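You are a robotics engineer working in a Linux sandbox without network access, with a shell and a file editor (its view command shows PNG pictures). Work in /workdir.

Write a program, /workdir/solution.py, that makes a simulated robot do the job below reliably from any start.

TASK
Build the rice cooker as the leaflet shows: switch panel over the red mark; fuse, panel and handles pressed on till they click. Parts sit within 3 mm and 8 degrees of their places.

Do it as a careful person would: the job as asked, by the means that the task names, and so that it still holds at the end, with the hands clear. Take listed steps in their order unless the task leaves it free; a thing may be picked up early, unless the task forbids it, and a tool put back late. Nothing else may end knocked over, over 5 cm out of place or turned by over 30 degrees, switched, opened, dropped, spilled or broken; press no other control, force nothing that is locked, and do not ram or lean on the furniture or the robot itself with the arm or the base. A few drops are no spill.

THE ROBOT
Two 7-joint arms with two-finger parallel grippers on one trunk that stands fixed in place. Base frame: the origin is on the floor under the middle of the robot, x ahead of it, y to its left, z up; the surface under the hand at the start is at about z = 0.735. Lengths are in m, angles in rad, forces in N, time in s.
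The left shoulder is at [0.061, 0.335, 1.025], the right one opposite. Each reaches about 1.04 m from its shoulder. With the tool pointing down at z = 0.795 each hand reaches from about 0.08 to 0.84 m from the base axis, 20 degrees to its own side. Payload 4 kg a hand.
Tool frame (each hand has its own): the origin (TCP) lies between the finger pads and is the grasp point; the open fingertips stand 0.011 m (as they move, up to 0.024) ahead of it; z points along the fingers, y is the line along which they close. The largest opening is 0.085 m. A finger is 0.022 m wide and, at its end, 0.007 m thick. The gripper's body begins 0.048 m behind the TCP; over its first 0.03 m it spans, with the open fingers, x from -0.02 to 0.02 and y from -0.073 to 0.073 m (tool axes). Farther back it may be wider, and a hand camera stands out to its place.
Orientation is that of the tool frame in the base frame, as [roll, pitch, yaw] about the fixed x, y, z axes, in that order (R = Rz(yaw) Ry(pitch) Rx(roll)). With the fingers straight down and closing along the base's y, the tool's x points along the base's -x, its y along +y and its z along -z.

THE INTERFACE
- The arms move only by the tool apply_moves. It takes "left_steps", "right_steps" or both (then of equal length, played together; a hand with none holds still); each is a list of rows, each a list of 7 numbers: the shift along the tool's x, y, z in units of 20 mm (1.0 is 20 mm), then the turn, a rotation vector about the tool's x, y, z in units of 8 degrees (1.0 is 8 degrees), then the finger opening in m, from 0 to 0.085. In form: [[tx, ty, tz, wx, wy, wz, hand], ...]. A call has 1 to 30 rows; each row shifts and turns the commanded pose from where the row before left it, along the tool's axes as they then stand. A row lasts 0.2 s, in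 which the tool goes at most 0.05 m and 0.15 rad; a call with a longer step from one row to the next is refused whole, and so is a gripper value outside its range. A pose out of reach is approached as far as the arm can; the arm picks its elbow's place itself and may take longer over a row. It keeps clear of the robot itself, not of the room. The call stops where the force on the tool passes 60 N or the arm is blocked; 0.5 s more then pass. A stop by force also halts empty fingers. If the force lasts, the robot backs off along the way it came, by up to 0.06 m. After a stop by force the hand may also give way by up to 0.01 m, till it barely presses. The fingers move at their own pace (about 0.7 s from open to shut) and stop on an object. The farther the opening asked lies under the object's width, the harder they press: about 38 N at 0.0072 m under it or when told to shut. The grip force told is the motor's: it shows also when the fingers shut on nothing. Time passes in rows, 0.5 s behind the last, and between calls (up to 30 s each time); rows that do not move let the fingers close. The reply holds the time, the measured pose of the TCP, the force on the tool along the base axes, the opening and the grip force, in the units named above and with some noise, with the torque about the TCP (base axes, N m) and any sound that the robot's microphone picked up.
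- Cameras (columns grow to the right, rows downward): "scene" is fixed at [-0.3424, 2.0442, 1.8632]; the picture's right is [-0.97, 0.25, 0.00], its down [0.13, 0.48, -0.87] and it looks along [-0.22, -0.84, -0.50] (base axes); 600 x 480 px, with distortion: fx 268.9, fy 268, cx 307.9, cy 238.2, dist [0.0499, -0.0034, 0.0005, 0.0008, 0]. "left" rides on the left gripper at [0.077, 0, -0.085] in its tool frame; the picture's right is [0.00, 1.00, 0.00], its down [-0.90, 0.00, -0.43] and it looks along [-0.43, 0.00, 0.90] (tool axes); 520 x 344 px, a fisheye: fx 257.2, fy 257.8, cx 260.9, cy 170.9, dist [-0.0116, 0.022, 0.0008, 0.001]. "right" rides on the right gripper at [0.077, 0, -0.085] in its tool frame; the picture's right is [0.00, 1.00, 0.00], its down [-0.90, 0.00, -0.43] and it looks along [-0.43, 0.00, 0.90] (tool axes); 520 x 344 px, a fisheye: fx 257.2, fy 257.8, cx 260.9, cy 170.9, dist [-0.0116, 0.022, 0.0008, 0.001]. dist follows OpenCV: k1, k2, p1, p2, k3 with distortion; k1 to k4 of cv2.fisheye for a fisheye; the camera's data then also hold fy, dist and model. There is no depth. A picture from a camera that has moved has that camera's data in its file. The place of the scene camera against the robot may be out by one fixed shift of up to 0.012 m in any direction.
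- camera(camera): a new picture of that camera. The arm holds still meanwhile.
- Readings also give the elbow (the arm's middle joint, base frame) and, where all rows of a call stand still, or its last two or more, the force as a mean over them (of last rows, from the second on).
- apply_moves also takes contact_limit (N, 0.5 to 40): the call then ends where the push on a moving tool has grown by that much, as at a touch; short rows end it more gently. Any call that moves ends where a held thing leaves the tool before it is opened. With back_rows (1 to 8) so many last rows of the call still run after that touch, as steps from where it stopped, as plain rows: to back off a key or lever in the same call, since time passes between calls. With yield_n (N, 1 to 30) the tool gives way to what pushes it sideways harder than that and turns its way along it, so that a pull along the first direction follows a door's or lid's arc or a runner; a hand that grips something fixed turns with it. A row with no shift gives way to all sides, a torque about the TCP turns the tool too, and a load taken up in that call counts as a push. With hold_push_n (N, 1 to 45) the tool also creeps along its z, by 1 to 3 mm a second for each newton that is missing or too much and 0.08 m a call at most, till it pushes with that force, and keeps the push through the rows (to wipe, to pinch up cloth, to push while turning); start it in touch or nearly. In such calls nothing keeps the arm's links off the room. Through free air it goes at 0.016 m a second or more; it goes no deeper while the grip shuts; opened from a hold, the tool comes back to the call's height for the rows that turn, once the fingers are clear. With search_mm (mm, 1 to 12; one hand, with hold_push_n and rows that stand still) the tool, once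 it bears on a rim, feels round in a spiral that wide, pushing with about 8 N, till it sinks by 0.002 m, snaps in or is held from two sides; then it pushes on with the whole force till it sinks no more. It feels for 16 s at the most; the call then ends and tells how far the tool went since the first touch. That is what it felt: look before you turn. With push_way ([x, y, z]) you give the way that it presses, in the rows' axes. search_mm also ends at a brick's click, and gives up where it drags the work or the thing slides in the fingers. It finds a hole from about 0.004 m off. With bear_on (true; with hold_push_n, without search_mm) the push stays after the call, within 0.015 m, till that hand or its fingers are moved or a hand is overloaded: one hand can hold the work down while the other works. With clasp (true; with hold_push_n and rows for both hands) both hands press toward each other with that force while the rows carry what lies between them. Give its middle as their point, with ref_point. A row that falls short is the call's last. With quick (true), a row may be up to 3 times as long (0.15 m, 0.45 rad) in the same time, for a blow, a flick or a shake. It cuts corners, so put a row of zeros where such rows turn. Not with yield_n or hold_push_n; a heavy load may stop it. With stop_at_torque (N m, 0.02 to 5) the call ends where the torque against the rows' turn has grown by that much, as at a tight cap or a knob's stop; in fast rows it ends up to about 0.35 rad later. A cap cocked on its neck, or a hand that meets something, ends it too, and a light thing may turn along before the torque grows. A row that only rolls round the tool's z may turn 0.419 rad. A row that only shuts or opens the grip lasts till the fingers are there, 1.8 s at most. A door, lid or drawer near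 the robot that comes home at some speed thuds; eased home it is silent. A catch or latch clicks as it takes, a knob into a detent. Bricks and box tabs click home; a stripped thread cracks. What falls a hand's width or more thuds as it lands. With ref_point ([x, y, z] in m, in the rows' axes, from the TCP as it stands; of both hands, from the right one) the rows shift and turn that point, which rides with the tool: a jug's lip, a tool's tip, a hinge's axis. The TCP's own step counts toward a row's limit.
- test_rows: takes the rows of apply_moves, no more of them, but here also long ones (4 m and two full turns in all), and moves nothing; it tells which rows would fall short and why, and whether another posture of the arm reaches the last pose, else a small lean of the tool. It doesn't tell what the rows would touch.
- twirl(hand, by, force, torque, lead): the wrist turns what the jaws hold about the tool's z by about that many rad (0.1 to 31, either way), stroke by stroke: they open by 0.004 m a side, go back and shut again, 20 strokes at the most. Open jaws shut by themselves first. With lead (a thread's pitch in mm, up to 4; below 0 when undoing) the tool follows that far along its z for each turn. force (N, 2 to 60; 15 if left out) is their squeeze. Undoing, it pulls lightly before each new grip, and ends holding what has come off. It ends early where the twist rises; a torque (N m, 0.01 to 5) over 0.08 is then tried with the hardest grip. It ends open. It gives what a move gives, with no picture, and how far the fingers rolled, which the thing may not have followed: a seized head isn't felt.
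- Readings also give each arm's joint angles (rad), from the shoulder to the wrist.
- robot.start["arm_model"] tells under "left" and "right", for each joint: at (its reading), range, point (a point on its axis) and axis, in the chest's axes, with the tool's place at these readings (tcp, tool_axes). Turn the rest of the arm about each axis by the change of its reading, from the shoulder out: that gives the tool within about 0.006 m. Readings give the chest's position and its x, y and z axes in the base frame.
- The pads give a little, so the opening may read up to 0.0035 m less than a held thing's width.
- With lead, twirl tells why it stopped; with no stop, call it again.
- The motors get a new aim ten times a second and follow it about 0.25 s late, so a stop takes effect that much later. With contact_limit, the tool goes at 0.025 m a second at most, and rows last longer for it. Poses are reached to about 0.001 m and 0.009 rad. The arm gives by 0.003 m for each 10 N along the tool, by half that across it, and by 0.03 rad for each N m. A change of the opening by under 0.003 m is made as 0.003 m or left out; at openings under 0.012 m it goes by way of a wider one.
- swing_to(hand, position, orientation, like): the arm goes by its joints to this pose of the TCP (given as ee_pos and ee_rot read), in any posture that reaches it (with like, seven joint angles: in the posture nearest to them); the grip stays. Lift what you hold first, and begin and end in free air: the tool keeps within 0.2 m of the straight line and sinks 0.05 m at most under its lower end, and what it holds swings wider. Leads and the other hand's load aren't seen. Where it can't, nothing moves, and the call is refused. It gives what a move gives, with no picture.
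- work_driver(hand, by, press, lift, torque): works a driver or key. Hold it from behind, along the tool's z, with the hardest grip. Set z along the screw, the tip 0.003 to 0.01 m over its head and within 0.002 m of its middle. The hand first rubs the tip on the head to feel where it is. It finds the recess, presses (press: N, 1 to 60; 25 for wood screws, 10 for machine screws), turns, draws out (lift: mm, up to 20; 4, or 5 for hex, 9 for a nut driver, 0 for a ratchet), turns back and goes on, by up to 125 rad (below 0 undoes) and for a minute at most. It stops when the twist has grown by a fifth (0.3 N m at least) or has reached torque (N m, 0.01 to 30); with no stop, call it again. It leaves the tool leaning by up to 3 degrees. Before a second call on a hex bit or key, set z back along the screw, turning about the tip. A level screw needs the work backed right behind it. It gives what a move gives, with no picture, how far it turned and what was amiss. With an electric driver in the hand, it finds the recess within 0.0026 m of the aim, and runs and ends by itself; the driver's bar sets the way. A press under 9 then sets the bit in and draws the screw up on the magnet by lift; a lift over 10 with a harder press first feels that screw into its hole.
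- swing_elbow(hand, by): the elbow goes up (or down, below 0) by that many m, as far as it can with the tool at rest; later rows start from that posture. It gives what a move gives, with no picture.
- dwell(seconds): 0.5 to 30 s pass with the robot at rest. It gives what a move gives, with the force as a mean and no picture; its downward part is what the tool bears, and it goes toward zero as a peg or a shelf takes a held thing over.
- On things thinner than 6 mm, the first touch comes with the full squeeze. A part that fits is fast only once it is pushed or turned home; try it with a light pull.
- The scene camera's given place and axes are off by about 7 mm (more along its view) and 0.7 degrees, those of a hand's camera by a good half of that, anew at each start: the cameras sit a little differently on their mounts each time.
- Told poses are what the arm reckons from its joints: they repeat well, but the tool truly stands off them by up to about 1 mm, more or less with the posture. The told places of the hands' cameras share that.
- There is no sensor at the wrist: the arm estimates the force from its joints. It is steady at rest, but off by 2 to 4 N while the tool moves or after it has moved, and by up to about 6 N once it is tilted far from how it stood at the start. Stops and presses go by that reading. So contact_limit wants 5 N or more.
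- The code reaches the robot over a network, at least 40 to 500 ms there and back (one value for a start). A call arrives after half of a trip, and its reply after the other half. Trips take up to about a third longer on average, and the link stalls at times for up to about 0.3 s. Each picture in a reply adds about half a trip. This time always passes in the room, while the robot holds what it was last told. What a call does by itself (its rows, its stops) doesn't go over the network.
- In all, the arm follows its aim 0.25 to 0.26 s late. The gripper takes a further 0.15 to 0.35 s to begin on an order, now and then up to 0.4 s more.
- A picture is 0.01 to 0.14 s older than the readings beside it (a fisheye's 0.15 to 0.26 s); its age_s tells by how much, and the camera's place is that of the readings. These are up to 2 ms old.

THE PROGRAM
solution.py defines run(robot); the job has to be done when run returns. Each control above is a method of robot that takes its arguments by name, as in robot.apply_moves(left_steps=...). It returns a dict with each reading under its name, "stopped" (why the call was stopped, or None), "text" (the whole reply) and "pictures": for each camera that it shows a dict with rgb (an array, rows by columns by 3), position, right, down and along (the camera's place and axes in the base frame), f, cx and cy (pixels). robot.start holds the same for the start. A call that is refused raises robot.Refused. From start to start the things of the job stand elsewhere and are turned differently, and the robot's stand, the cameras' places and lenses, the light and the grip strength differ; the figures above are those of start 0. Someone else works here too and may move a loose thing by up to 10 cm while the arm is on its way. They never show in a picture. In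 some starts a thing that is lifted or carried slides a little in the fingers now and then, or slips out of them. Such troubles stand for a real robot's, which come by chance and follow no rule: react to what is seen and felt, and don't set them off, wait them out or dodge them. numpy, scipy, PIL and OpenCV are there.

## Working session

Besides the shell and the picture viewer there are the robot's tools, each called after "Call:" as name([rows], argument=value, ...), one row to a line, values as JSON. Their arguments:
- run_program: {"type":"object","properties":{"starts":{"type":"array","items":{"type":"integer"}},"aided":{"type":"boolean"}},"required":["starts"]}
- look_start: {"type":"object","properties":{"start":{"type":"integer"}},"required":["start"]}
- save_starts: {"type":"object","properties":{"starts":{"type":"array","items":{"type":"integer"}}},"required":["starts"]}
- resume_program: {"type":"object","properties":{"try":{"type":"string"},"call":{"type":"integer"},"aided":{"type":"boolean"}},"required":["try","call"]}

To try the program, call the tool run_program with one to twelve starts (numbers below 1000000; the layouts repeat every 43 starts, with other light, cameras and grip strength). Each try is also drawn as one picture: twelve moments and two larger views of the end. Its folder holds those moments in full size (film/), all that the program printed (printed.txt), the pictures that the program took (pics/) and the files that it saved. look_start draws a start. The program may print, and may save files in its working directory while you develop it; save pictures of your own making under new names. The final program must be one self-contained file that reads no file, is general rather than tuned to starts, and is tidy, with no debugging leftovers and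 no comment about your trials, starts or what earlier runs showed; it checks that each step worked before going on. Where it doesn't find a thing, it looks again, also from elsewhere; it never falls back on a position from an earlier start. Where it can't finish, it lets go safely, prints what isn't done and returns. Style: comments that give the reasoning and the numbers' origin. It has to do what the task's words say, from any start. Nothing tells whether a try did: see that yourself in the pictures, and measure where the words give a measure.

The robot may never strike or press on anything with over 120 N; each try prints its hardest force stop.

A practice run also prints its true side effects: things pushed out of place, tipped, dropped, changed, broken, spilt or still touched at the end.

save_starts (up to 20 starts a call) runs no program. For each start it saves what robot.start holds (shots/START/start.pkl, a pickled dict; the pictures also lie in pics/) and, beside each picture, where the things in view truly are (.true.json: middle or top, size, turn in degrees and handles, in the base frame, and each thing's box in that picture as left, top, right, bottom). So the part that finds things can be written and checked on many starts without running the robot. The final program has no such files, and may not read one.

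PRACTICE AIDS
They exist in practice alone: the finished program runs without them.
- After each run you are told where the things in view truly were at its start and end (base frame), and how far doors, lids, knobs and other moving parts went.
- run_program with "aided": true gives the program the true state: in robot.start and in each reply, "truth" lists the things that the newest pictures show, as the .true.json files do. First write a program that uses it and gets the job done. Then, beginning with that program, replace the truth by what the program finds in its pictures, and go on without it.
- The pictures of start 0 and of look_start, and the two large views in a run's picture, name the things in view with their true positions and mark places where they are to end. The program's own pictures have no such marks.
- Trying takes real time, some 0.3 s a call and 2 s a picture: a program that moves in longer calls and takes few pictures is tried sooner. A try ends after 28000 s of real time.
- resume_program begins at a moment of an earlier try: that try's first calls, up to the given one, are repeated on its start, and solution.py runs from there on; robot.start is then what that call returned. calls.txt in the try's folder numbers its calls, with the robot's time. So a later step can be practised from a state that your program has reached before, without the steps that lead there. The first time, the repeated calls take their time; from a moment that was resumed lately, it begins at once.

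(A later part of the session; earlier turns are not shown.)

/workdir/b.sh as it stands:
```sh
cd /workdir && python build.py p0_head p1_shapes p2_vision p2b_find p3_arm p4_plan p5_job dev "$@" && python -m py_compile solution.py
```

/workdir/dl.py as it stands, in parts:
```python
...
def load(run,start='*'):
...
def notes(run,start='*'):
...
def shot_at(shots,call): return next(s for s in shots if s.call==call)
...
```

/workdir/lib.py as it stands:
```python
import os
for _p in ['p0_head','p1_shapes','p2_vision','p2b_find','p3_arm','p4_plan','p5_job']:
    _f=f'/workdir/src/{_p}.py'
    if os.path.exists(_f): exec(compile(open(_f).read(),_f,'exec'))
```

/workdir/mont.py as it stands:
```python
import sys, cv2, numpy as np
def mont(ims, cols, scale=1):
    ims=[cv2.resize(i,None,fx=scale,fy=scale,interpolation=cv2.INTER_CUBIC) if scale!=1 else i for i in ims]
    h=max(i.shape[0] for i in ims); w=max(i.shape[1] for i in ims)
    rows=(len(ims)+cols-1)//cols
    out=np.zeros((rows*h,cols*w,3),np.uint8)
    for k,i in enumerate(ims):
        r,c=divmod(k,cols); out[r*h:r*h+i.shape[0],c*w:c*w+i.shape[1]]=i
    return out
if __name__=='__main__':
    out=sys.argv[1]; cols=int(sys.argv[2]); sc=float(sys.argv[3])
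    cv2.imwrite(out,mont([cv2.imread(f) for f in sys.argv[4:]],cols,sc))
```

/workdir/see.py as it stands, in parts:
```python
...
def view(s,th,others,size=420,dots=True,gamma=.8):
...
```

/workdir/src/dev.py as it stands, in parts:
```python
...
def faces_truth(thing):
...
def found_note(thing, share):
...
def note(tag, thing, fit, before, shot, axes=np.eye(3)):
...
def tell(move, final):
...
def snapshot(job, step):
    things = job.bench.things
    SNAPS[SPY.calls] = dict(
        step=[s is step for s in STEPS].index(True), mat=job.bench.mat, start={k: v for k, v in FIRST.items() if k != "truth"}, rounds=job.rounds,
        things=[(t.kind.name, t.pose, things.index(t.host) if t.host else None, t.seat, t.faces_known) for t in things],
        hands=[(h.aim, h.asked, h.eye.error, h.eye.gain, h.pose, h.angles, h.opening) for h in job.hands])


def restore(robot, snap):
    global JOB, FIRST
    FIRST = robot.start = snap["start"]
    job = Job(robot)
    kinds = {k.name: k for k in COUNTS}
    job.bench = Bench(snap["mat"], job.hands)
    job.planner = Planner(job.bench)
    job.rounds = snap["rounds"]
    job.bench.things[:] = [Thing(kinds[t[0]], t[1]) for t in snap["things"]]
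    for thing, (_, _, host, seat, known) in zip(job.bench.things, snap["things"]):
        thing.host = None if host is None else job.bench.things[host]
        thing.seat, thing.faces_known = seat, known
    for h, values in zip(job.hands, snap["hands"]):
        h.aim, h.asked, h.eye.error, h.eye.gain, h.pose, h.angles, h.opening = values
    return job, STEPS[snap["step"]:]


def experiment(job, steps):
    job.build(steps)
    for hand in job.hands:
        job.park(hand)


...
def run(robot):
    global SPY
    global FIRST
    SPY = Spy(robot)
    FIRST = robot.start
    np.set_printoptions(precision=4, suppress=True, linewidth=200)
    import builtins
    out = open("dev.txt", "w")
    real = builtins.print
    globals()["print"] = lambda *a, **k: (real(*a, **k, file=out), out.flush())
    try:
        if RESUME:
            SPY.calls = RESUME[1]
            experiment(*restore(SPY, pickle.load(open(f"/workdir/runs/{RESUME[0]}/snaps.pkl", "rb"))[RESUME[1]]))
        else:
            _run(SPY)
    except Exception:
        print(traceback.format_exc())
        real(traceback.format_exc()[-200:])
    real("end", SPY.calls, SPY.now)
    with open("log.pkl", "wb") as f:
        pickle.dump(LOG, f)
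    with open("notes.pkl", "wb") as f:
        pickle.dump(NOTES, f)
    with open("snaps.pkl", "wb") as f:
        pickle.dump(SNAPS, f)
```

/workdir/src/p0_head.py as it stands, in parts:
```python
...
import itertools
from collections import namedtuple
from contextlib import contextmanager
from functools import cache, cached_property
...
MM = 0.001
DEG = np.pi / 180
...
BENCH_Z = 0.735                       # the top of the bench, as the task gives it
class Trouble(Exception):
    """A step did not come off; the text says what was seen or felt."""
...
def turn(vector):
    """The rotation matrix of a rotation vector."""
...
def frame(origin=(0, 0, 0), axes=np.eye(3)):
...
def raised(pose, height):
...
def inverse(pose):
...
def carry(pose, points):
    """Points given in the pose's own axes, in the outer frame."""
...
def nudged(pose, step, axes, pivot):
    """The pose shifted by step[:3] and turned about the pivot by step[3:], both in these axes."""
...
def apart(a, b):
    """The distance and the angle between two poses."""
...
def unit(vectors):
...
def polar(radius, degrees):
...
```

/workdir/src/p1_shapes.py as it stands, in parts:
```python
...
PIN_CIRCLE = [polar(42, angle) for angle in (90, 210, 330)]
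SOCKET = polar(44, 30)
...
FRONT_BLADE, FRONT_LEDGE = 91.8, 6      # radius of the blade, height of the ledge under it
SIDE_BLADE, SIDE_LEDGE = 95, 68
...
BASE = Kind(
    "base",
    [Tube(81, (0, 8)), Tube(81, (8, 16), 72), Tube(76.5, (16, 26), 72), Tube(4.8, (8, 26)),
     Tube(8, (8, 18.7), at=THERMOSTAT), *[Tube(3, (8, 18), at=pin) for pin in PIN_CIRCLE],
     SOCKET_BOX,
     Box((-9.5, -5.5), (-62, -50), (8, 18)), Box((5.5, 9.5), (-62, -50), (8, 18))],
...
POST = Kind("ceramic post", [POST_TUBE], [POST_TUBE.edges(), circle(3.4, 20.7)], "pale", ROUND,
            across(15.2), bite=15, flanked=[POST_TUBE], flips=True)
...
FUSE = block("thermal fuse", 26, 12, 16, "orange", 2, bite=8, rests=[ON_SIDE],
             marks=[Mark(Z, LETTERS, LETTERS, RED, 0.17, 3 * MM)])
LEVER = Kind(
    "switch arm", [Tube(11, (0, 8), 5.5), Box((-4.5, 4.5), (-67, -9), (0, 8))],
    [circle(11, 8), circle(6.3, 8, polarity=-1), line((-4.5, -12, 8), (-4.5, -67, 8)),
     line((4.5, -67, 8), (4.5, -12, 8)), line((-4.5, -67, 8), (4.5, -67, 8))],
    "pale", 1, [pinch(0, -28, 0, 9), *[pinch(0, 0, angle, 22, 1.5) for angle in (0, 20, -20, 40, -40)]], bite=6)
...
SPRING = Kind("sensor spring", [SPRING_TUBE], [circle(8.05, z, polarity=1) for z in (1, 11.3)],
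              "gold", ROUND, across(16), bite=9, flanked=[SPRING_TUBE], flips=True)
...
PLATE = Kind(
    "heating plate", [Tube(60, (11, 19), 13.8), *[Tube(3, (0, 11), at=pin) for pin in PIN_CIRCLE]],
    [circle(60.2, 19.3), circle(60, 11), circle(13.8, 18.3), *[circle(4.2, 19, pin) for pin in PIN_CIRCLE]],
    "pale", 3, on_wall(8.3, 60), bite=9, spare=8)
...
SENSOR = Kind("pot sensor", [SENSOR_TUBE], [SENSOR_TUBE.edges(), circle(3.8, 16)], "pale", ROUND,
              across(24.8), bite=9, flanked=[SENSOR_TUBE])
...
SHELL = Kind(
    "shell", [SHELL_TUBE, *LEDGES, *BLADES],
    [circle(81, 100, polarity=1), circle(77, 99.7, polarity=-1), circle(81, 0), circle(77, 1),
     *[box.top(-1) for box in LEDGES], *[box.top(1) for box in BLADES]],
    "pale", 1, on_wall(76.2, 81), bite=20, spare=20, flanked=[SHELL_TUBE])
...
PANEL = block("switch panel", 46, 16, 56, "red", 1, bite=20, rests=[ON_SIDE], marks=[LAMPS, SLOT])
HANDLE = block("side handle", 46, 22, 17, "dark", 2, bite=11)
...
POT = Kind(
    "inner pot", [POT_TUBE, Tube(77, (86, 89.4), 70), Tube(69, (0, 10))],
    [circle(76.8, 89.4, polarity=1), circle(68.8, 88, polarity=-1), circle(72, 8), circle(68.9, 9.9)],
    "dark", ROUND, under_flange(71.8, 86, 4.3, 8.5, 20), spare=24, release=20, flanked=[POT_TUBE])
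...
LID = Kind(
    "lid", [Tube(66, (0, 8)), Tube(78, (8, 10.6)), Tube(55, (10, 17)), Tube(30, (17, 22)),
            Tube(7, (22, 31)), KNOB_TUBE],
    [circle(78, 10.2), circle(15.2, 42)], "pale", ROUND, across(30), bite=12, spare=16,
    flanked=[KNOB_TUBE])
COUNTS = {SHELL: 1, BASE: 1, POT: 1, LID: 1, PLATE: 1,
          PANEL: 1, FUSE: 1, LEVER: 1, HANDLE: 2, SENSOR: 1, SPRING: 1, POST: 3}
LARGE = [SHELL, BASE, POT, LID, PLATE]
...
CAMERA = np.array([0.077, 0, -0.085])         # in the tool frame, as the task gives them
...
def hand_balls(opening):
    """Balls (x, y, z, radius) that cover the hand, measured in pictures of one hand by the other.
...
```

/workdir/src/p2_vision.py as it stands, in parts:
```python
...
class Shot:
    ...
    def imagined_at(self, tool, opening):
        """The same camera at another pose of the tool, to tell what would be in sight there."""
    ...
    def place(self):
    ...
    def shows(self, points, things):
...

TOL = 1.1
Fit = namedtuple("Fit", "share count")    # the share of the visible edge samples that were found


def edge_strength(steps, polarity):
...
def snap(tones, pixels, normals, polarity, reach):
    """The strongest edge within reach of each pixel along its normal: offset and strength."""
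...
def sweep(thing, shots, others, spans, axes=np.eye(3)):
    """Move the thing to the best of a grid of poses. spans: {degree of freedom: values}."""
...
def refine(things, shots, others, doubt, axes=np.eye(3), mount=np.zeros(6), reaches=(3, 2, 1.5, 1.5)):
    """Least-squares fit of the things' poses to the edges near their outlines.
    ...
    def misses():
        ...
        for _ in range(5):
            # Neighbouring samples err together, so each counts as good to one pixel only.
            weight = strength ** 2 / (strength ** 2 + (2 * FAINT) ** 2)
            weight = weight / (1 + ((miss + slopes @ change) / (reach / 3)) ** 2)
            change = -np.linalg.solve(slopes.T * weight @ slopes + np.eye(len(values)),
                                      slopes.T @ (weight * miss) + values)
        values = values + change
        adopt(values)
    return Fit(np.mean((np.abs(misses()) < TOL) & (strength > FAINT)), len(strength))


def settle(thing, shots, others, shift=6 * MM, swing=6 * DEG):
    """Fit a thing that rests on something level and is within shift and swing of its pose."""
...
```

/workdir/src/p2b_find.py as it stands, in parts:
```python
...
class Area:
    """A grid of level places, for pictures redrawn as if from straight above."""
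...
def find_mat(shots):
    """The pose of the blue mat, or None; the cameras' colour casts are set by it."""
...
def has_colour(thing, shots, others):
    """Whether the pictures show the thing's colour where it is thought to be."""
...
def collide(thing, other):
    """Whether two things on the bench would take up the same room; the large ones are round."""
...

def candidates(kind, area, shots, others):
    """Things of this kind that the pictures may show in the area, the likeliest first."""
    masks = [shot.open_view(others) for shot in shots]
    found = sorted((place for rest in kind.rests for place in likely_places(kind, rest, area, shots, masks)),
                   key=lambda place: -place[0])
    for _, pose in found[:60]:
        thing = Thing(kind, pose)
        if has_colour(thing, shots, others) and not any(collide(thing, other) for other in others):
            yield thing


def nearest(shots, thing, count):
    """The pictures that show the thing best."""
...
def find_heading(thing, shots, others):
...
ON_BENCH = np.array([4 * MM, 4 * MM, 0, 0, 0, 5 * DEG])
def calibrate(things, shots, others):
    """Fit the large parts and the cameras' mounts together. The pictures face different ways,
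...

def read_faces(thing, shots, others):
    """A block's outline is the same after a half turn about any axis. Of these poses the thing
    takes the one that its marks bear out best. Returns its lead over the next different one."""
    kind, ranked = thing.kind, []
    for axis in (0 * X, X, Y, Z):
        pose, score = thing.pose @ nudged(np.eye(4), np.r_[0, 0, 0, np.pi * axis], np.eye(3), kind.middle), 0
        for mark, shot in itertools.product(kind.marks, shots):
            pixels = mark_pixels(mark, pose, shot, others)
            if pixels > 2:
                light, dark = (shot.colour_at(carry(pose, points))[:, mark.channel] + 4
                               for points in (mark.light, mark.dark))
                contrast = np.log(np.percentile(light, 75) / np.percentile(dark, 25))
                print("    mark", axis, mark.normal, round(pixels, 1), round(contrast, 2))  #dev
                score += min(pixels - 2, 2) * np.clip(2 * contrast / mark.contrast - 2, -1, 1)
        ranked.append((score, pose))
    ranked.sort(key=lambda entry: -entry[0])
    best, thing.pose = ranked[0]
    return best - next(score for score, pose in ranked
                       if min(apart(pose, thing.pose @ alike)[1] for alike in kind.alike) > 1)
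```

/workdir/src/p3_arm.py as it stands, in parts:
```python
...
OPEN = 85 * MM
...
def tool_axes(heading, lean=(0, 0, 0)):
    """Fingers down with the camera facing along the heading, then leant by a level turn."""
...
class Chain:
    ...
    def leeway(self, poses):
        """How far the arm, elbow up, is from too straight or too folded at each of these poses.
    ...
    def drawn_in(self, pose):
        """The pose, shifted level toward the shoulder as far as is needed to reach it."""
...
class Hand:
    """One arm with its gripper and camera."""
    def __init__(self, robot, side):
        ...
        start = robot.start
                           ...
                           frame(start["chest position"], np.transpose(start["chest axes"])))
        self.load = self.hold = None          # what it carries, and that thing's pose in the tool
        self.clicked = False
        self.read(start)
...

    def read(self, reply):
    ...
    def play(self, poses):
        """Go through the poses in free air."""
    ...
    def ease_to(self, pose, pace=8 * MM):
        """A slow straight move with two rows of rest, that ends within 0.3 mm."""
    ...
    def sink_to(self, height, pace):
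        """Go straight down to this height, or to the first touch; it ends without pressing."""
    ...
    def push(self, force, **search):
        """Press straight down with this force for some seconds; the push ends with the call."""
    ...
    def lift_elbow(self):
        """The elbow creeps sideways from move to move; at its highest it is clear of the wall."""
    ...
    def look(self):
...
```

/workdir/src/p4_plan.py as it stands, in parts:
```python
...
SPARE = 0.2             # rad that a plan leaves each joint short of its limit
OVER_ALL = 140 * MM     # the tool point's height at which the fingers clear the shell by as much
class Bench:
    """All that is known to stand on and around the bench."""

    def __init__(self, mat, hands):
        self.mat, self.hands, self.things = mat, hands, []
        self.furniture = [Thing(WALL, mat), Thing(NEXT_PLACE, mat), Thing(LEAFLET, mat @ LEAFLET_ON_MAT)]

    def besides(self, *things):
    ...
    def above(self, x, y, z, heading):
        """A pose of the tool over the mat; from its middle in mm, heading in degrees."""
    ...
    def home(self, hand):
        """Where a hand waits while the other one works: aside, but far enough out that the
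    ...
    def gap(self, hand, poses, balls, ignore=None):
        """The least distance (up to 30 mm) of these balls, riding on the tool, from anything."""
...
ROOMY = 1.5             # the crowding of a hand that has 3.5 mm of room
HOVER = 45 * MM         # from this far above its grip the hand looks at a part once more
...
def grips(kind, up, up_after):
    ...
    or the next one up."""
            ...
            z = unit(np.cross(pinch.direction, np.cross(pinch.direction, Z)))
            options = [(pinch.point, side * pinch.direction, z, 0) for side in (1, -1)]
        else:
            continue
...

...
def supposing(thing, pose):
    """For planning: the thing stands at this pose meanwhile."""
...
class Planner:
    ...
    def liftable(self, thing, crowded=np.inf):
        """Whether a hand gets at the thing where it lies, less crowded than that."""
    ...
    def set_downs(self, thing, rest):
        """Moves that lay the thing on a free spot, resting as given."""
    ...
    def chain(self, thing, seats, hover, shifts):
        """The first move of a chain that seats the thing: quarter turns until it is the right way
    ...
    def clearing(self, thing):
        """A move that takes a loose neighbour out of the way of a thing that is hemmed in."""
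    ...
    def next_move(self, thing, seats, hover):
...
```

```bash
cd /workdir && cat > t12.py <<'EOF'
from dl import *
import collections,re
acc=collections.defaultdict(list)
for run,st in [(16,0),(17,3),(17,5),(17,6)]:
    L,shots=load(run,st);N=notes(run,st)
    for n in N:
        if n[1]=='load':
            s=shot_at(shots,n[0]);r=L[n[0]-1][2]
            acc[n[2],round(L[n[0]-1][1][s.side+'_steps'][-1][-1]*1000)].append((r[s.side+'_opening']*1000,r[s.side+'_grip_force']))
for k,v in sorted(acc.items()): v=np.array(v);print(k,len(v),v.min(0).round(1),v.max(0).round(1))
L,_=load(17,3)
for i in (204,205,206): print(L[i][0],L[i][2]['text'][:900],'\n')
EOF
python t12.py
```

```text
('ceramic post', 7) 24 [14.7 20. ] [15.6 33.7]
('heating plate', 44) 8 [51.2 26.2] [51.2 42.2]
('inner pot', 1) 8 [ 7.3 29.5] [ 8.1 43.1]
('lid', 22) 10 [31.6 25.9] [32.  36.8]
('pot sensor', 17) 8 [24.8 26.7] [25.2 42.3]
('sensor spring', 8) 8 [16.  20.2] [16.9 33.7]
('shell', 0) 8 [ 4.4 27.2] [ 4.5 40.3]
('side handle', 38) 17 [45.9 28.8] [46.  42.5]
('switch arm', 1) 25 [ 9.9 28.7] [10.1 42.9]
('switch panel', 38) 22 [45.9 23.3] [46.  42.3]
('thermal fuse', 4) 10 [12.  28.1] [12.  32.2]
('thermal fuse', 8) 2 [16.  29.9] [16. 30.]
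('thermal fuse', 18) 12 [26.  26.4] [26.3 41.9]
apply_moves time_s: 344.7
left_ee_pos: [0.3606, -0.1148, 0.8123]
left_ee_rot: [3.14, 0.002, 0.485]
left_ft_force: [0.6, 0.0, -2.7]
left_torque: [-0.18, 0.2, -0.01]
left_opening: 0.01
left_grip_force: 29.7
left_joint angles: [0.901, 0.787, -0.124, 1.485, 0.113, 0.874, -1.546]
left_elbow: [0.249, 0.0999, 1.3219]
right_ee_pos: [0.3906, -0.3551, 0.9056]
right_ee_rot: [3.138, -0.002, -1.566]
right_ft_force: [-1.5, 1.1, 2.4]
right_torque: [-0.09, -0.32, 0.05]
right_opening: 0.0852
right_grip_force: 0.1
right_joint angles: [0.185, 0.253, 0.318, 2.089, -0.105, 0.817, -1.368]
right_elbow: [0.167, -0.316, 1.4319]
left joints allow a turn about the tool's z of: [5.236, -2.269]
chest position: [0.0, 0.0001, 1.0247]
chest axes: [[1.0, 0.0, 0.0], [0.0, 1.0, 0.0], [0.0, 0.0, 1.0]] 

apply_moves time_s: 346.5
left_ee_pos: [0.5745, -0.0781, 0.8109]
left_ee_rot: [-3.142, 0.012, -0.112]
left_ft_force: [0.4, 0.0, -1.0]
left_torque: [-0.05, 0.13, -0.06]
left_opening: 0.0
left_grip_force: 22.7
left_joint angles: [0.572, 1.073, -0.258, 0.873, 0.234, 1.229, -0.668]
left_elbow: [0.373, 0.1351, 1.227]
right_ee_pos: [0.3908, -0.3551, 0.9057]
right_ee_rot: [3.138, -0.002, -1.566]
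right_ft_force: [-1.0, 1.2, 2.5]
right_torque: [-0.11, -0.27, 0.04]
right_opening: 0.0852
right_grip_force: 0.0
right_joint angles: [0.185, 0.253, 0.318, 2.089, -0.103, 0.817, -1.37]
right_elbow: [0.167, -0.316, 1.4319]
left joints allow a turn about the tool's z of: [4.014, -2.793]
chest position: [0.0, 0.0001, 1.0247]
chest axes: [[1.0, 0.0001, 0.0], [-0.0001, 1.0, 0.0], [0.0, 0.0, 1.0]]
stopped in row 5 (left hand): the held thing left the tool; the commanded pose is now the measured one 

apply_moves time_s: 347.6
left_ee_pos: [0.5737, -0.0781, 0.8752]
left_ee_rot: [-3.142, 0.009, -0.11]
left_ft_force: [1.1, -0.4, -1.2]
left_torque: [0.08, 0.33, -0.13]
left_opening: 0.0
left_grip_force: 22.2
left_joint angles: [0.579, 1.009, -0.26, 0.798, 0.218, 1.363, -0.656]
left_elbow: [0.3601, 0.14, 1.2499]
right_ee_pos: [0.3907, -0.3551, 0.9056]
right_ee_rot: [3.138, -0.002, -1.566]
right_ft_force: [-1.0, 1.3, 2.5]
right_torque: [-0.11, -0.27, 0.04]
right_opening: 0.0852
right_grip_force: 0.1
right_joint angles: [0.185, 0.253, 0.318, 2.089, -0.103, 0.817, -1.37]
right_elbow: [0.167, -0.316, 1.4319]
left joints allow a turn about the tool's z of: [4.014, -2.618]
chest position: [0.0, 0.0001, 1.0247]
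chest axes: [[1.0, 0.0, 0.0], [0.0, 1.0, 0.0], [0.0, 0.0, 1.0]] 
```

```bash
cd /workdir && cat > src/p5_job.py <<'EOF'


# ---------------------------------------------------------------- the job

class Step:
    """A part's seat in the frame of its host, from how far above it is lined up, and how far it
    has to slide down by itself because the fingers cannot follow (all in mm)."""

    def __init__(self, kind, host, x=0, y=0, z=0, degrees=0, hover=28, drop=0, clicks=False):
        self.kind, self.host, self.clicks = kind, host, clicks
        self.seat = frame(np.array([x, y, z]) * MM, turn(degrees * DEG * Z))
        self.hover, self.drop = hover * MM, drop * MM


# The order of the leaflet.
STEPS = [
    *[Step(POST, BASE, *pin, 8) for pin in PIN_CIRCLE],
    Step(FUSE, BASE, *SOCKET, 8, clicks=True),
    Step(LEVER, BASE, z=8, hover=32),
    Step(SPRING, BASE, z=16),
    Step(PLATE, BASE, z=19.7),
    Step(SENSOR, BASE, z=28, drop=5),
    Step(SHELL, BASE, z=16, hover=40),
    *[Step(HANDLE, SHELL, side * SIDE_BLADE, 0, SIDE_LEDGE + 2.3, 90, clicks=True) for side in (1, -1)],
    Step(PANEL, SHELL, 0, -FRONT_BLADE, FRONT_LEDGE + 2, hover=32, clicks=True),
    Step(POT, SHELL, z=23, hover=88, drop=8),
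    Step(LID, SHELL, z=105, hover=45),
]

# Where the right hand looks from (x and y from the mat's middle in mm, heading in degrees);
# the left hand does so in mirror image. Every part shows in three or more pictures of a round.
LOOKOUTS = [[(-140, -195, 90), (10, 5, 90), (-70, -45, 180), (10, -175, 270)],
            [(-200, -100, 140), (-40, -230, 170), (70, -90, 225), (-150, -20, 250)]]
CLOSE = (5, 4, 3, 2, 1.5)                     # search widths in pixels for a close picture
GIVE = 0.9 * MM                               # of the pads, while they press a part on something
HOME = 4.2 * MM     # the arm backs off a touch by up to 3 mm; the shallowest seat is 6 mm deep
# Where a part is tried next if it stays on the rim of its seat, in mm along the tool's x and y.
TRIALS = [(0, 0), (0, 0), (-1.3, 0), (1.3, 0), (0, 1.2), (0, -1.2)]
TRIES = 7                                     # for each step


class Job:
    def __init__(self, robot):
        self.left, self.right = self.hands = [Hand(robot, side) for side in ("left", "right")]
        self.bench = Bench(self.hands)
        self.planner = Planner(self.bench)
        self.rounds = 0

    def all(self, kind):
        return [thing for thing in self.bench.things if thing.kind is kind]

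    def the(self, kind):
        if not self.all(kind):
            raise Trouble(f"the {kind.name} is not in sight")
        return self.all(kind)[0]

    def around(self, thing):
        return self.bench.besides(thing) + self.bench.furniture

    def steps_left(self):
        return [step for step in STEPS if not any(thing.step is step for thing in self.bench.things)]

    # ------------------------------------------------------------ getting about

    def travel(self, hand, goal):
        # Near a joint's limit the robot can still help itself with its elbow.
        for spare in (SPARE, 0.05, -0.3):
            way = self.bench.way(hand, hand.aim, hand.angles, goal, max(hand.asked, hand.opening),
                                 hand.load, hand.hold, spare)
            if way:
                break
        else:
            raise Trouble(f"the {hand.side} hand has no clear way")
        for leg in way[0]:
            hand.play(leg)

    def park(self, hand):
        if apart(hand.aim, self.bench.home(hand))[0] > 10 * MM:
            self.travel(hand, self.bench.home(hand))

    def use(self, hand):
        """Only one hand is over the work at a time."""
        self.park(self.left if hand is self.right else self.right)

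    def approach(self, hand, goal, opening):
        """Bring an empty hand down to the goal, after a look from above, and take a picture."""
        self.use(hand)
        hand.asked = opening
        self.travel(hand, hand.chain.drawn_in(raised(goal, max(BENCH_Z + OVER_ALL - goal[2, 3], 0))))
        self.check_loose_things(hand.look())
        self.travel(hand, goal)
        hand.play([hand.aim] * 2)
        return hand.look()

    # ------------------------------------------------------------ looking over the bench

    def find_bench(self):
        """The blue mat tells where the work lies; the hands rise until they see enough of it."""
        for _ in range(3):
            mat = find_mat([hand.shot for hand in self.hands])
            if mat is not None:
                return self.bench.furnish(mat)
            for hand in self.hands:
                hand.ease_to(hand.chain.drawn_in(raised(hand.aim, 60 * MM)))
                hand.look()
        raise Trouble("the work mat is not in sight")

    def look_around(self):
        shots = []
        for hand, side in ((self.right, 1), (self.left, -1)):
            self.use(hand)
            hand.lift_elbow()
            hand.asked = OPEN
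            for x, y, heading in LOOKOUTS[self.rounds % len(LOOKOUTS)]:
                self.travel(hand, hand.chain.drawn_in(self.bench.above(x, side * y, 240, side * heading)))
                shots.append(hand.look())
        self.rounds += 1
        return shots

    def take_stock(self):
        """Look over the whole bench: forget what is no longer in its place, find what is missing.
        While something stays missing, more pictures are taken from elsewhere."""
        bench, shots = self.bench, []
        if not bench.furniture:
            self.find_bench()
            shots = [hand.shot for hand in self.hands]
        for _ in LOOKOUTS:
            shots += self.look_around()
            if not bench.things:
                for kind in LARGE:
                    bench.things += itertools.islice(candidates(kind, bench.mat, shots, self.around(None)), 1)
                calibrate(bench.things, shots, bench.furniture)
            bench.things = [thing for thing in bench.things if thing.host or self.still_there(thing, shots)]
            for kind in COUNTS:
                self.search(kind, shots)
            if len(bench.things) == sum(COUNTS.values()):
                return

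    def still_there(self, thing, shots):
        if any(other.host is thing for other in self.bench.things):
            return True
        shots = nearest(shots, thing, 5)
        fit = settle(thing, shots, self.around(thing), 3 * MM, 3 * DEG)
        print("   still", thing.kind.name, np.round(fit, 2))  #dev
        return fit.share > CONVINCING and has_colour(thing, shots, self.around(thing))

    def search(self, kind, shots):
        """Find the parts of this kind that are missing."""
        missing, others, shares = COUNTS[kind] - len(self.all(kind)), self.around(None), {}
        if not missing:
            return
        for thing in itertools.islice(candidates(kind, self.bench.mat, shots, others), missing + 2):
            if kind in LARGE:
                find_heading(thing, shots, others)
            shares[thing] = settle(thing, nearest(shots, thing, 5), others, 3 * MM).share
        for thing in sorted(shares, key=shares.get, reverse=True):
            if (len(self.all(kind)) < COUNTS[kind] and shares[thing] > CONVINCING
                    and not any(collide(thing, other) for other in self.bench.things)):
                self.bench.things.append(thing)
                found_note(thing, shares[thing])  #dev

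    def check_loose_things(self, shot):
        """Someone may have moved a part into the hand's way; it is then missing from its place."""
        seen = []  #dev
        for thing in self.bench.things:
            points = carry(thing.pose, thing.kind.core)
            if (thing.host is None and np.linalg.norm(thing.middle - shot.place) < 0.25 + 2 * thing.kind.reach
                    and shot.shows(points, self.around(thing)).mean() > (0.4 if thing.kind in LARGE else 0.9)):
                with supposing(thing, thing.pose):
                    fit = refine([thing], [shot], self.around(thing), ON_BENCH / 2)
                seen.append(f"{thing.kind.name.split()[-1]} {fit.share:.2f}/{fit.count}")  #dev
                if fit.count > 30 and fit.share < CONVINCING / 2:
                    raise Trouble(f"the {thing.kind.name} is not where it was")
        print("  check", ", ".join(x for x in seen if float(x.split()[1][:4]) < 0.6), f"({len(seen)})")  #dev

    # ------------------------------------------------------------ looking closely

    def look_at(self, thing, normal):
        """A picture of the thing's face with this normal, as close and as square as can be; or None."""
        points = carry(thing.pose, thing.kind.core)
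        views = [(unit(np.r_[polar(1, bearing), slope]), bearing * DEG, distance * MM + thing.kind.reach)
                 for bearing in range(0, 360, 20) for slope in (0.85, 1.4) for distance in (115, 145, 180, 230)]
        hands = sorted(self.hands, key=lambda hand: np.linalg.norm(hand.aim[:3, 3] - thing.middle))
        for out, bearing, distance in sorted(views, key=lambda view: -view[0] @ normal / view[2]):
            for hand, twist, lean in itertools.product(hands, (0, 45, -45, 85, -85), (15, 0)):
                axes = tool_axes(bearing + twist * DEG, lean * DEG * unit(np.cross(Z, out)))
                tool = frame(thing.middle + distance * out - axes @ CAMERA, axes)
                if (out @ normal > 0.45 and hand.chain.leeway(tool) > 0
                        and hand.shot.imagined_at(tool, OPEN).shows(points, self.around(thing)).mean() > 0.95
                        and self.bench.gap(hand, [tool], hand_balls(OPEN)) > 10 * MM
                        and self.bench.way(hand, hand.aim, hand.angles, tool, OPEN)):
                    return self.approach(hand, tool, OPEN)
        return None

    def read_faces(self, thing):
        """Look at a block from the sides that may bear its marks until it is clear how it lies.
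        If it stays unclear, the likelier pose stands, and it is read again after its next move."""
        normals = [side * thing.pose[:3, :3] @ mark.normal for mark in thing.kind.marks for side in (1, -1)]
        shots = []
        for normal in sorted(normals, key=lambda normal: (abs(normal[2]) > 0.5, normal[0])):
            shot = None if thing.faces_known else self.look_at(thing, normal)
            if shot:
                self.locate(thing, shot)
                shots.append((shot, thing.pose))
                thing.faces_known = read_faces(thing, shots, self.around(thing)) > 0.5
                print("  faces", thing.faces_known, faces_truth(thing))  #dev

    def locate(self, thing, shot):
        """Fit a loose thing to a close picture."""
        before, others = thing.pose, self.around(thing)
        fit = settle(thing, [shot], others, 8 * MM, 8 * DEG)
        if apart(thing.pose, before)[0] > 5 * MM:         # the best fit may lie farther on
            fit = settle(thing, [shot], others, 12 * MM, 20 * DEG)
        note("loose", thing, fit, before, shot)  #dev
        if fit.share < CONVINCING or not has_colour(thing, [shot], others):
            thing.pose = before
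            raise Trouble(f"the {thing.kind.name} is not where it was")

    def refit_host(self, host, shot):
        """Fit the part that takes the next one. It slides easily, so a poor fit starts a wider search."""
        before, others = host.pose, self.around(host)
        fit = refine([host], [shot], others, np.r_[2 * MM, 2 * MM, 0, 0, 0, 1 * DEG], reaches=CLOSE)
        if fit.count < 60:                                # the load hides it
            host.pose = before
            return
        if fit.share < 1.5 * CONVINCING:
            near, host.pose = host.pose, before
            wide = settle(host, [shot], others, 12 * MM, 6 * DEG)
            fit, host.pose = (wide, host.pose) if wide.share > fit.share + 0.05 else (fit, near)
        note("host", host, fit, before, shot)  #dev
        if fit.share < CONVINCING:
            host.pose = before
            raise Trouble(f"the {host.kind.name} is not where it was")

    def refit_load(self, hand, shot):
        """Fit the load to the picture that also shows its seat, so that the camera's error cancels.
        A small part is mostly hidden by the fingers; it shows well only where it lies between
        them. A large one may have swung about its grip."""
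        thing, axes = hand.load, shot.tool[:3, :3]
        before = thing.pose = shot.tool @ hand.hold
        others = self.around(thing)
        if thing.kind in LARGE:
            doubt = np.r_[1.5 * MM, 1 * MM, 1.5 * MM, 2 * DEG, 2 * DEG, 1 * DEG]
            fit = refine([thing], [shot], others, doubt, axes, reaches=CLOSE)
            if fit.share < CONVINCING:
                note("slid", thing, fit, before, shot, axes)  #dev
                thing.pose = before
                sweep(thing, [shot], others, {2: np.arange(-3, 13) * MM, 4: np.arange(-12, 13, 3) * DEG}, axes)
                fit = refine([thing], [shot], others, doubt, axes, reaches=CLOSE)
            note("load", thing, fit, before, shot, axes)  #dev
            if fit.share < CONVINCING:
                thing.pose = before
                raise Trouble(f"the {thing.kind.name} is not in the fingers as it was taken")
        else:
            fit = refine([thing], [shot], others, np.r_[0, 0.7 * MM, 0, 0, 0, 0.7 * DEG], axes, reaches=(3, 2, 1.5))
            note("load", thing, fit, before, shot, axes)  #dev
        hand.hold = inverse(shot.tool) @ thing.pose

    def slide(self, hand, shot):
        """How far the load seems to have slid down between the pads."""
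        thing, held = hand.load, shot.tool @ hand.hold
        with supposing(thing, held):
            sweep(thing, [shot], self.around(thing), {2: np.arange(0, -10, -1) * MM})
            print("  slide", round((held[2, 3] - thing.pose[2, 3]) / MM))  #dev
            return held[2, 3] - thing.pose[2, 3]

    def sits(self, thing, host, seat, shot):
        """Whether the picture shows the thing in its seat. Seen at a slant, a part that has stayed
        too high seems shifted as well."""
        others = self.around(thing)
        self.refit_host(host, shot)
        thing.pose = host.pose @ seat
        with supposing(thing, thing.pose):
            doubt = np.r_[2 * MM, 2 * MM, 0, 0, 0, 0 if thing.kind.round else 3 * DEG]
            fit = refine([thing], [shot], others, doubt, reaches=CLOSE)
            note("seat", thing, fit, host.pose @ seat, shot)  #dev
            return fit.share > CONVINCING and apart(thing.pose, host.pose @ seat)[0] < 2.8 * MM

    # ------------------------------------------------------------ taking and giving

    def take(self, move):
        thing, hand, grip = move.thing, move.hand, move.grip
        self.locate(thing, self.approach(hand, raised(thing.pose @ grip.pose, HOVER), grip.opening))
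        pick = thing.pose @ grip.pose
        if self.bench.gap(hand, [pick], hand_balls(grip.opening), thing) < -2 * MM:
            raise Trouble(f"the {thing.kind.name} lies too near its neighbour for this grip")
        hand.ease_to(raised(pick, 30 * MM))
        hand.sink_to(pick[2, 3], 3 * MM)
        if hand.stopped:
            raise Trouble(f"the fingers met something over the {thing.kind.name}")
        hand.grip(grip.width - 8 * MM)
        if abs(hand.opening - grip.width) > 3 * MM:
            raise Trouble(f"the fingers did not close on the {thing.kind.name}")
        hand.load, hand.hold = thing, inverse(hand.pose) @ raised(thing.pose, GIVE)
        hand.width, hand.origin = grip.width, thing.pose
        hand.ease_to(raised(pick, 20 * MM), 4 * MM)
        self.refit_load(hand, hand.look())

    def let_go(self, hand):
        thing, hand.load = hand.load, None
        hand.grip(hand.opening + thing.kind.release)
        hand.ease_to(raised(hand.aim, HOVER))
        if self.bench.gap(hand, [hand.aim], hand_balls(OPEN), thing) > 5 * MM:
            hand.grip(OPEN)

    def lower(self, hand, goal):
        """Lower the load slowly, so that the parts' chamfers have time to guide it.
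        Returns how far it stays above the goal."""
        height = (goal @ inverse(hand.hold))[2, 3]
        hand.sink_to(height - GIVE, 1.1 * MM)
        print("  lower", round((hand.pose[2, 3] - height) / MM, 1), bool(hand.stopped))  #dev
        return hand.pose[2, 3] - height

    def set_down(self, hand, goal):
        thing = hand.load
        self.travel(hand, raised(goal @ inverse(hand.hold), HOVER))
        hand.play([hand.aim] * 2)
        self.refit_load(hand, hand.look())
        hand.ease_to(raised(goal @ inverse(hand.hold), 14 * MM))
        self.lower(hand, goal)
        self.let_go(hand)
        thing.pose = goal
        self.locate(thing, hand.look())

    def shift(self, move):
        tell(move, False)  #dev
        self.take(move)
        self.set_down(move.hand, move.goal)

    def insert(self, hand, step, host, seat):
        """Line the load up over its seat and lower it until it is home."""
        def over_seat(height):
            return raised(host.pose @ seat @ inverse(hand.hold), step.drop + height)

        self.travel(hand, over_seat(step.hover))
        hand.clicked = False
        for count, trial in enumerate(TRIALS):
            hand.ease_to(over_seat(step.hover))
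            shot = hand.look()
            self.refit_load(hand, shot)
            self.refit_host(host, shot)
            slide = self.slide(hand, shot) if count else 0
            aside = hand.aim[:3, :2] @ trial * (MM, MM, 0)
            hand.ease_to(frame(aside) @ over_seat(step.hover - 4 * MM))
            if self.lower(hand, raised(host.pose @ seat, step.drop)) < HOME + slide or hand.clicked:
                return
            hand.ease_to(raised(hand.aim, 10 * MM), 3 * MM)
        raise Trouble(f"the {step.kind.name} does not go into its seat")

    def press_home(self, hand):
        """Press ever harder until it clicks; such catches take up to 30 N."""
        for force in (14, 18, 22, 27, 32, 38):
            if not hand.clicked:
                hand.push(force)
                print("  push", force, hand.clicked)  #dev
        if not hand.clicked:
            raise Trouble(f"the {hand.load.kind.name} does not click")

    def seat(self, move, step, host):
        tell(move, True)  #dev
        thing, hand = move.thing, move.hand
        seat = inverse(host.pose) @ raised(move.goal, -step.drop)
        if step.kind is LID:                              # once in the hand, it hides the shell
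            self.refit_host(host, self.approach(hand, raised(move.goal @ move.grip.pose, HOVER), move.grip.opening))
        self.take(move)
        self.insert(hand, step, host, seat)
        if step.clicks:
            self.press_home(hand)
        self.let_go(hand)
        thing.pose = host.pose @ seat
        if not (step.clicks or self.sits(thing, host, seat, hand.look())):
            shot = self.look_at(thing, Z)
            if not (shot and self.sits(thing, host, seat, shot)):
                raise Trouble(f"the {thing.kind.name} does not sit in its place")
        thing.host, thing.step = host, step
        thing.pose = host.pose @ seat

    # ------------------------------------------------------------ the steps

    def make_way_for_shell(self, seat):
        """The shell in its seat may bar the way to a handle or the panel: fetch those forward now."""
        for thing in self.all(HANDLE) + self.all(PANEL):
            self.read_faces(thing)
            for _ in range(3):
                with supposing(self.the(SHELL), seat):
                    if self.planner.liftable(thing, ROOMY):
                        break
                move = next(self.planner.set_downs(thing, thing.pose[:3, :3]), None) or self.planner.clearing(thing)
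                if move:
                    self.shift(move)

    def mount(self, step):
        host = self.the(step.host)
        if step.kind is SHELL:
            self.make_way_for_shell(host.pose @ step.seat)
        loose = [thing for thing in self.all(step.kind) if thing.host is None]
        if not loose:
            raise Trouble(f"the {step.kind.name} is not in sight")
        thing = min(loose, key=lambda thing: np.linalg.norm(thing.middle - carry(host.pose, step.seat[:3, 3])))
        for _ in range(8):
            snapshot(self, step)  #dev
            for hand in self.hands:
                hand.lift_elbow()
            self.read_faces(thing)
            seats = [raised(host.pose @ step.seat @ alike, step.drop) for alike in step.kind.alike]
            move = self.planner.next_move(thing, seats, step.hover)
            if any(move.goal is seat for seat in seats):
                return self.seat(move, step, host)
            self.shift(move)
        raise Trouble(f"the {thing.kind.name} cannot be brought into position")

    def stand_clear(self, hand):
        """After a mishap: put back what the hand still holds, let go, and rise straight up."""
        thing = hand.load
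        if thing and hand.opening > hand.width - 3 * MM:
            put = hand.origin @ inverse(hand.hold)
            self.travel(hand, raised(put, HOVER))
            hand.sink_to(put[2, 3] - 3 * MM, 2 * MM)
            self.let_go(hand)
            thing.pose = hand.origin
        elif thing:
            self.bench.things.remove(thing)
            hand.load = None
        elif hand.opening > hand.asked + MM:              # the fingers are shut on something
            hand.grip(hand.opening + 6 * MM)
        if hand.aim[2, 3] < BENCH_Z + OVER_ALL:
            hand.ease_to(hand.chain.drawn_in(raised(hand.aim, HOVER)))

    def build(self, mishaps):
        """Work through the leaflet. After a mishap the bench is looked over anew."""
        troubles, sure = Counter(), bool(self.bench.things)
        while self.steps_left() and troubles[self.steps_left()[0]] < TRIES:
            step = self.steps_left()[0]
            try:
                if not sure:
                    for hand in self.hands:
                        self.stand_clear(hand)
                    self.take_stock()
                    sure = True
                else:
                    self.mount(step)
            except mishaps as mishap:
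                print(f"{mishap}; looking again")
                troubles[step] += 1
                sure = False

    def withdraw(self, mishaps):
        """Leave the work with empty hands, well clear of it."""
        for hand in self.hands:
            with suppress(*mishaps):
                self.stand_clear(hand)
            if hand.load:                                 # no way back: set it down right here
                with suppress(*mishaps):
                    hand.sink_to(BENCH_Z, 2 * MM)
                    self.let_go(hand)
        for hand in sorted(self.hands, key=lambda hand: -hand.aim[2, 3]) if self.bench.furniture else []:
            with suppress(*mishaps):
                self.park(hand)


def run(robot):
    job, mishaps = Job(robot), (Trouble, robot.Refused)
    job.build(mishaps)
    job.withdraw(mishaps)
    left = [step.kind.name for step in job.steps_left()]
    print("Not mounted: " + ", ".join(left) if left else "The rice cooker is built.")
EOF
python - <<'EOF'
def sub(f,a,b,n=1):
    s=open(f).read(); assert s.count(a)>=1,(f,a); open(f,'w').write(s.replace(a,b) if n==0 else s.replace(a,b,n))
f='/workdir/src/p0_head.py'
sub(f,"from collections import namedtuple\nfrom contextlib import contextmanager","from collections import Counter, namedtuple\nfrom contextlib import contextmanager, suppress")
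f='/workdir/src/p2_vision.py'
sub(f,"np.abs(misses()) < TOL","np.abs(misses()) < 1.1")
sub(f,'''TOL = 1.1
Fit = namedtuple("Fit", "share count")    # the share of the visible edge samples that were found
''','''Fit = namedtuple("Fit", "share count")    # the share of the visible edge samples that were found
CONVINCING = 0.4                          # a part that is there shows 0.6 or more, a bare mat 0.1
''')
f='/workdir/src/p2b_find.py'
sub(f,'''def candidates(kind, area, shots, others):
    """Things of this kind that the pictures may show in the area, the likeliest first."""
''','''def candidates(kind, mat, shots, others):
    """Things of this kind that the pictures may show around the mat, the likeliest first."""
    area = Area(mat[:2, 3] - 0.38, mat[:2, 3] + (0.22, 0.38), (2.5 if kind in LARGE else 1.5) * MM)
''')
sub(f,'''def read_faces(thing, shots, others):
    """A block's outline is the same after a half turn about any axis. Of these poses the thing
    takes the one that its marks bear out best. Returns its lead over the next different one."""
    kind, ranked = thing.kind, []
    for axis in (0 * X, X, Y, Z):
        pose, score = thing.pose @ nudged(np.eye(4), np.r_[0, 0, 0, np.pi * axis], np.eye(3), kind.middle), 0
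        for mark, shot in itertools.product(kind.marks, shots):
            pixels''','''def read_faces(thing, sightings, others):
    """A block's outline is the same after a half turn about any axis. Of these poses the thing
    takes the one that its marks bear out best. Returns its lead over the next different one.
    Each sighting is a picture and the middle of the block as that picture shows it."""
    kind, ranked = thing.kind, []
    for axis in (0 * X, X, Y, Z):
        turned, score = thing.pose @ nudged(np.eye(4), np.r_[0, 0, 0, np.pi * axis], np.eye(3), kind.middle), 0
        for mark, (shot, middle) in itertools.product(kind.marks, sightings):
            pose = frame(middle - thing.middle) @ turned
            pixels''')
sub(f,"ranked.append((score, pose))","ranked.append((score, turned))")
sub('/workdir/src/p5_job.py',"shots.append((shot, thing.pose))\n                thing.faces_known = read_faces(thing, shots,","sightings.append((shot, thing.middle))\n                thing.faces_known = read_faces(thing, sightings,")
sub('/workdir/src/p5_job.py',"for side in (1, -1)]\n        shots = []","for side in (1, -1)]\n        sightings = []")
f='/workdir/src/p3_arm.py'
sub(f,'''        self.load = self.hold = None          # what it carries, and that thing's pose in the tool
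''','''        # What it carries, that thing's pose in the tool, its width there, and where it was taken.
        self.load = self.hold = self.width = self.origin = None
''')
f='/workdir/src/p4_plan.py'
sub(f,'''    def __init__(self, mat, hands):
        self.mat, self.hands, self.things = mat, hands, []
        self.furniture''','''    def __init__(self, hands):
        self.hands, self.mat, self.furniture, self.things = hands, None, [], []

    def furnish(self, mat):
        self.mat = mat
        self.furniture''')
f='/workdir/src/dev.py'
sub(f,"things=[(t.kind.name, t.pose, things.index(t.host) if t.host else None, t.seat, t.faces_known) for t in things]","things=[(t.kind.name, t.pose, things.index(t.host) if t.host else None, STEPS.index(t.step) if t.step else None, t.faces_known) for t in things]")
sub(f,"    job.bench = Bench(snap[\"mat\"], job.hands)\n    job.planner = Planner(job.bench)\n","    job.bench.furnish(snap[\"mat\"])\n")
sub(f,'''    for thing, (_, _, host, seat, known) in zip(job.bench.things, snap["things"]):
        thing.host = None if host is None else job.bench.things[host]
        thing.seat, thing.faces_known = seat, known
''','''    for kind in (BASE, SHELL, None):
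      for thing, (_, pose, host, step, known) in zip(job.bench.things, snap["things"]):
        if kind in (None, thing.kind):
            thing.host = None if host is None else job.bench.things[host]
            thing.pose, thing.step, thing.faces_known = pose, None if step is None else STEPS[step], known
''')
sub(f,'''    job.build(steps)
    for hand in job.hands:
        job.park(hand)
''','''    job.build((Trouble,))
    job.withdraw((Trouble,))
''')
sub(f,'''    real("end", SPY.calls, SPY.now)''','''    real("end", SPY.calls, round(SPY.now), "left", len(JOB.steps_left()))''')
EOF
sed -i 's/elif l.startswith(.  faces.): show=.*/elif l.startswith("  faces"): show="z agree 1.0" not in l or "False" in l/' f.py
grep -n "Bench(\|\.seat\b" tp.py | head; sh b.sh
```

```text
10:    bench=Bench(find_mat(shots),hands)
65:        thing=min(loose,key=lambda t:np.linalg.norm(t.middle-carry(host.pose,st.seat[:3,3])))
69:                    with supposing(thing,host.pose@st.seat): ok=pl.liftable(o,1.5)
76:            seats=[raised(host.pose@st.seat@a,st.drop) for a in st.kind.alike]
```

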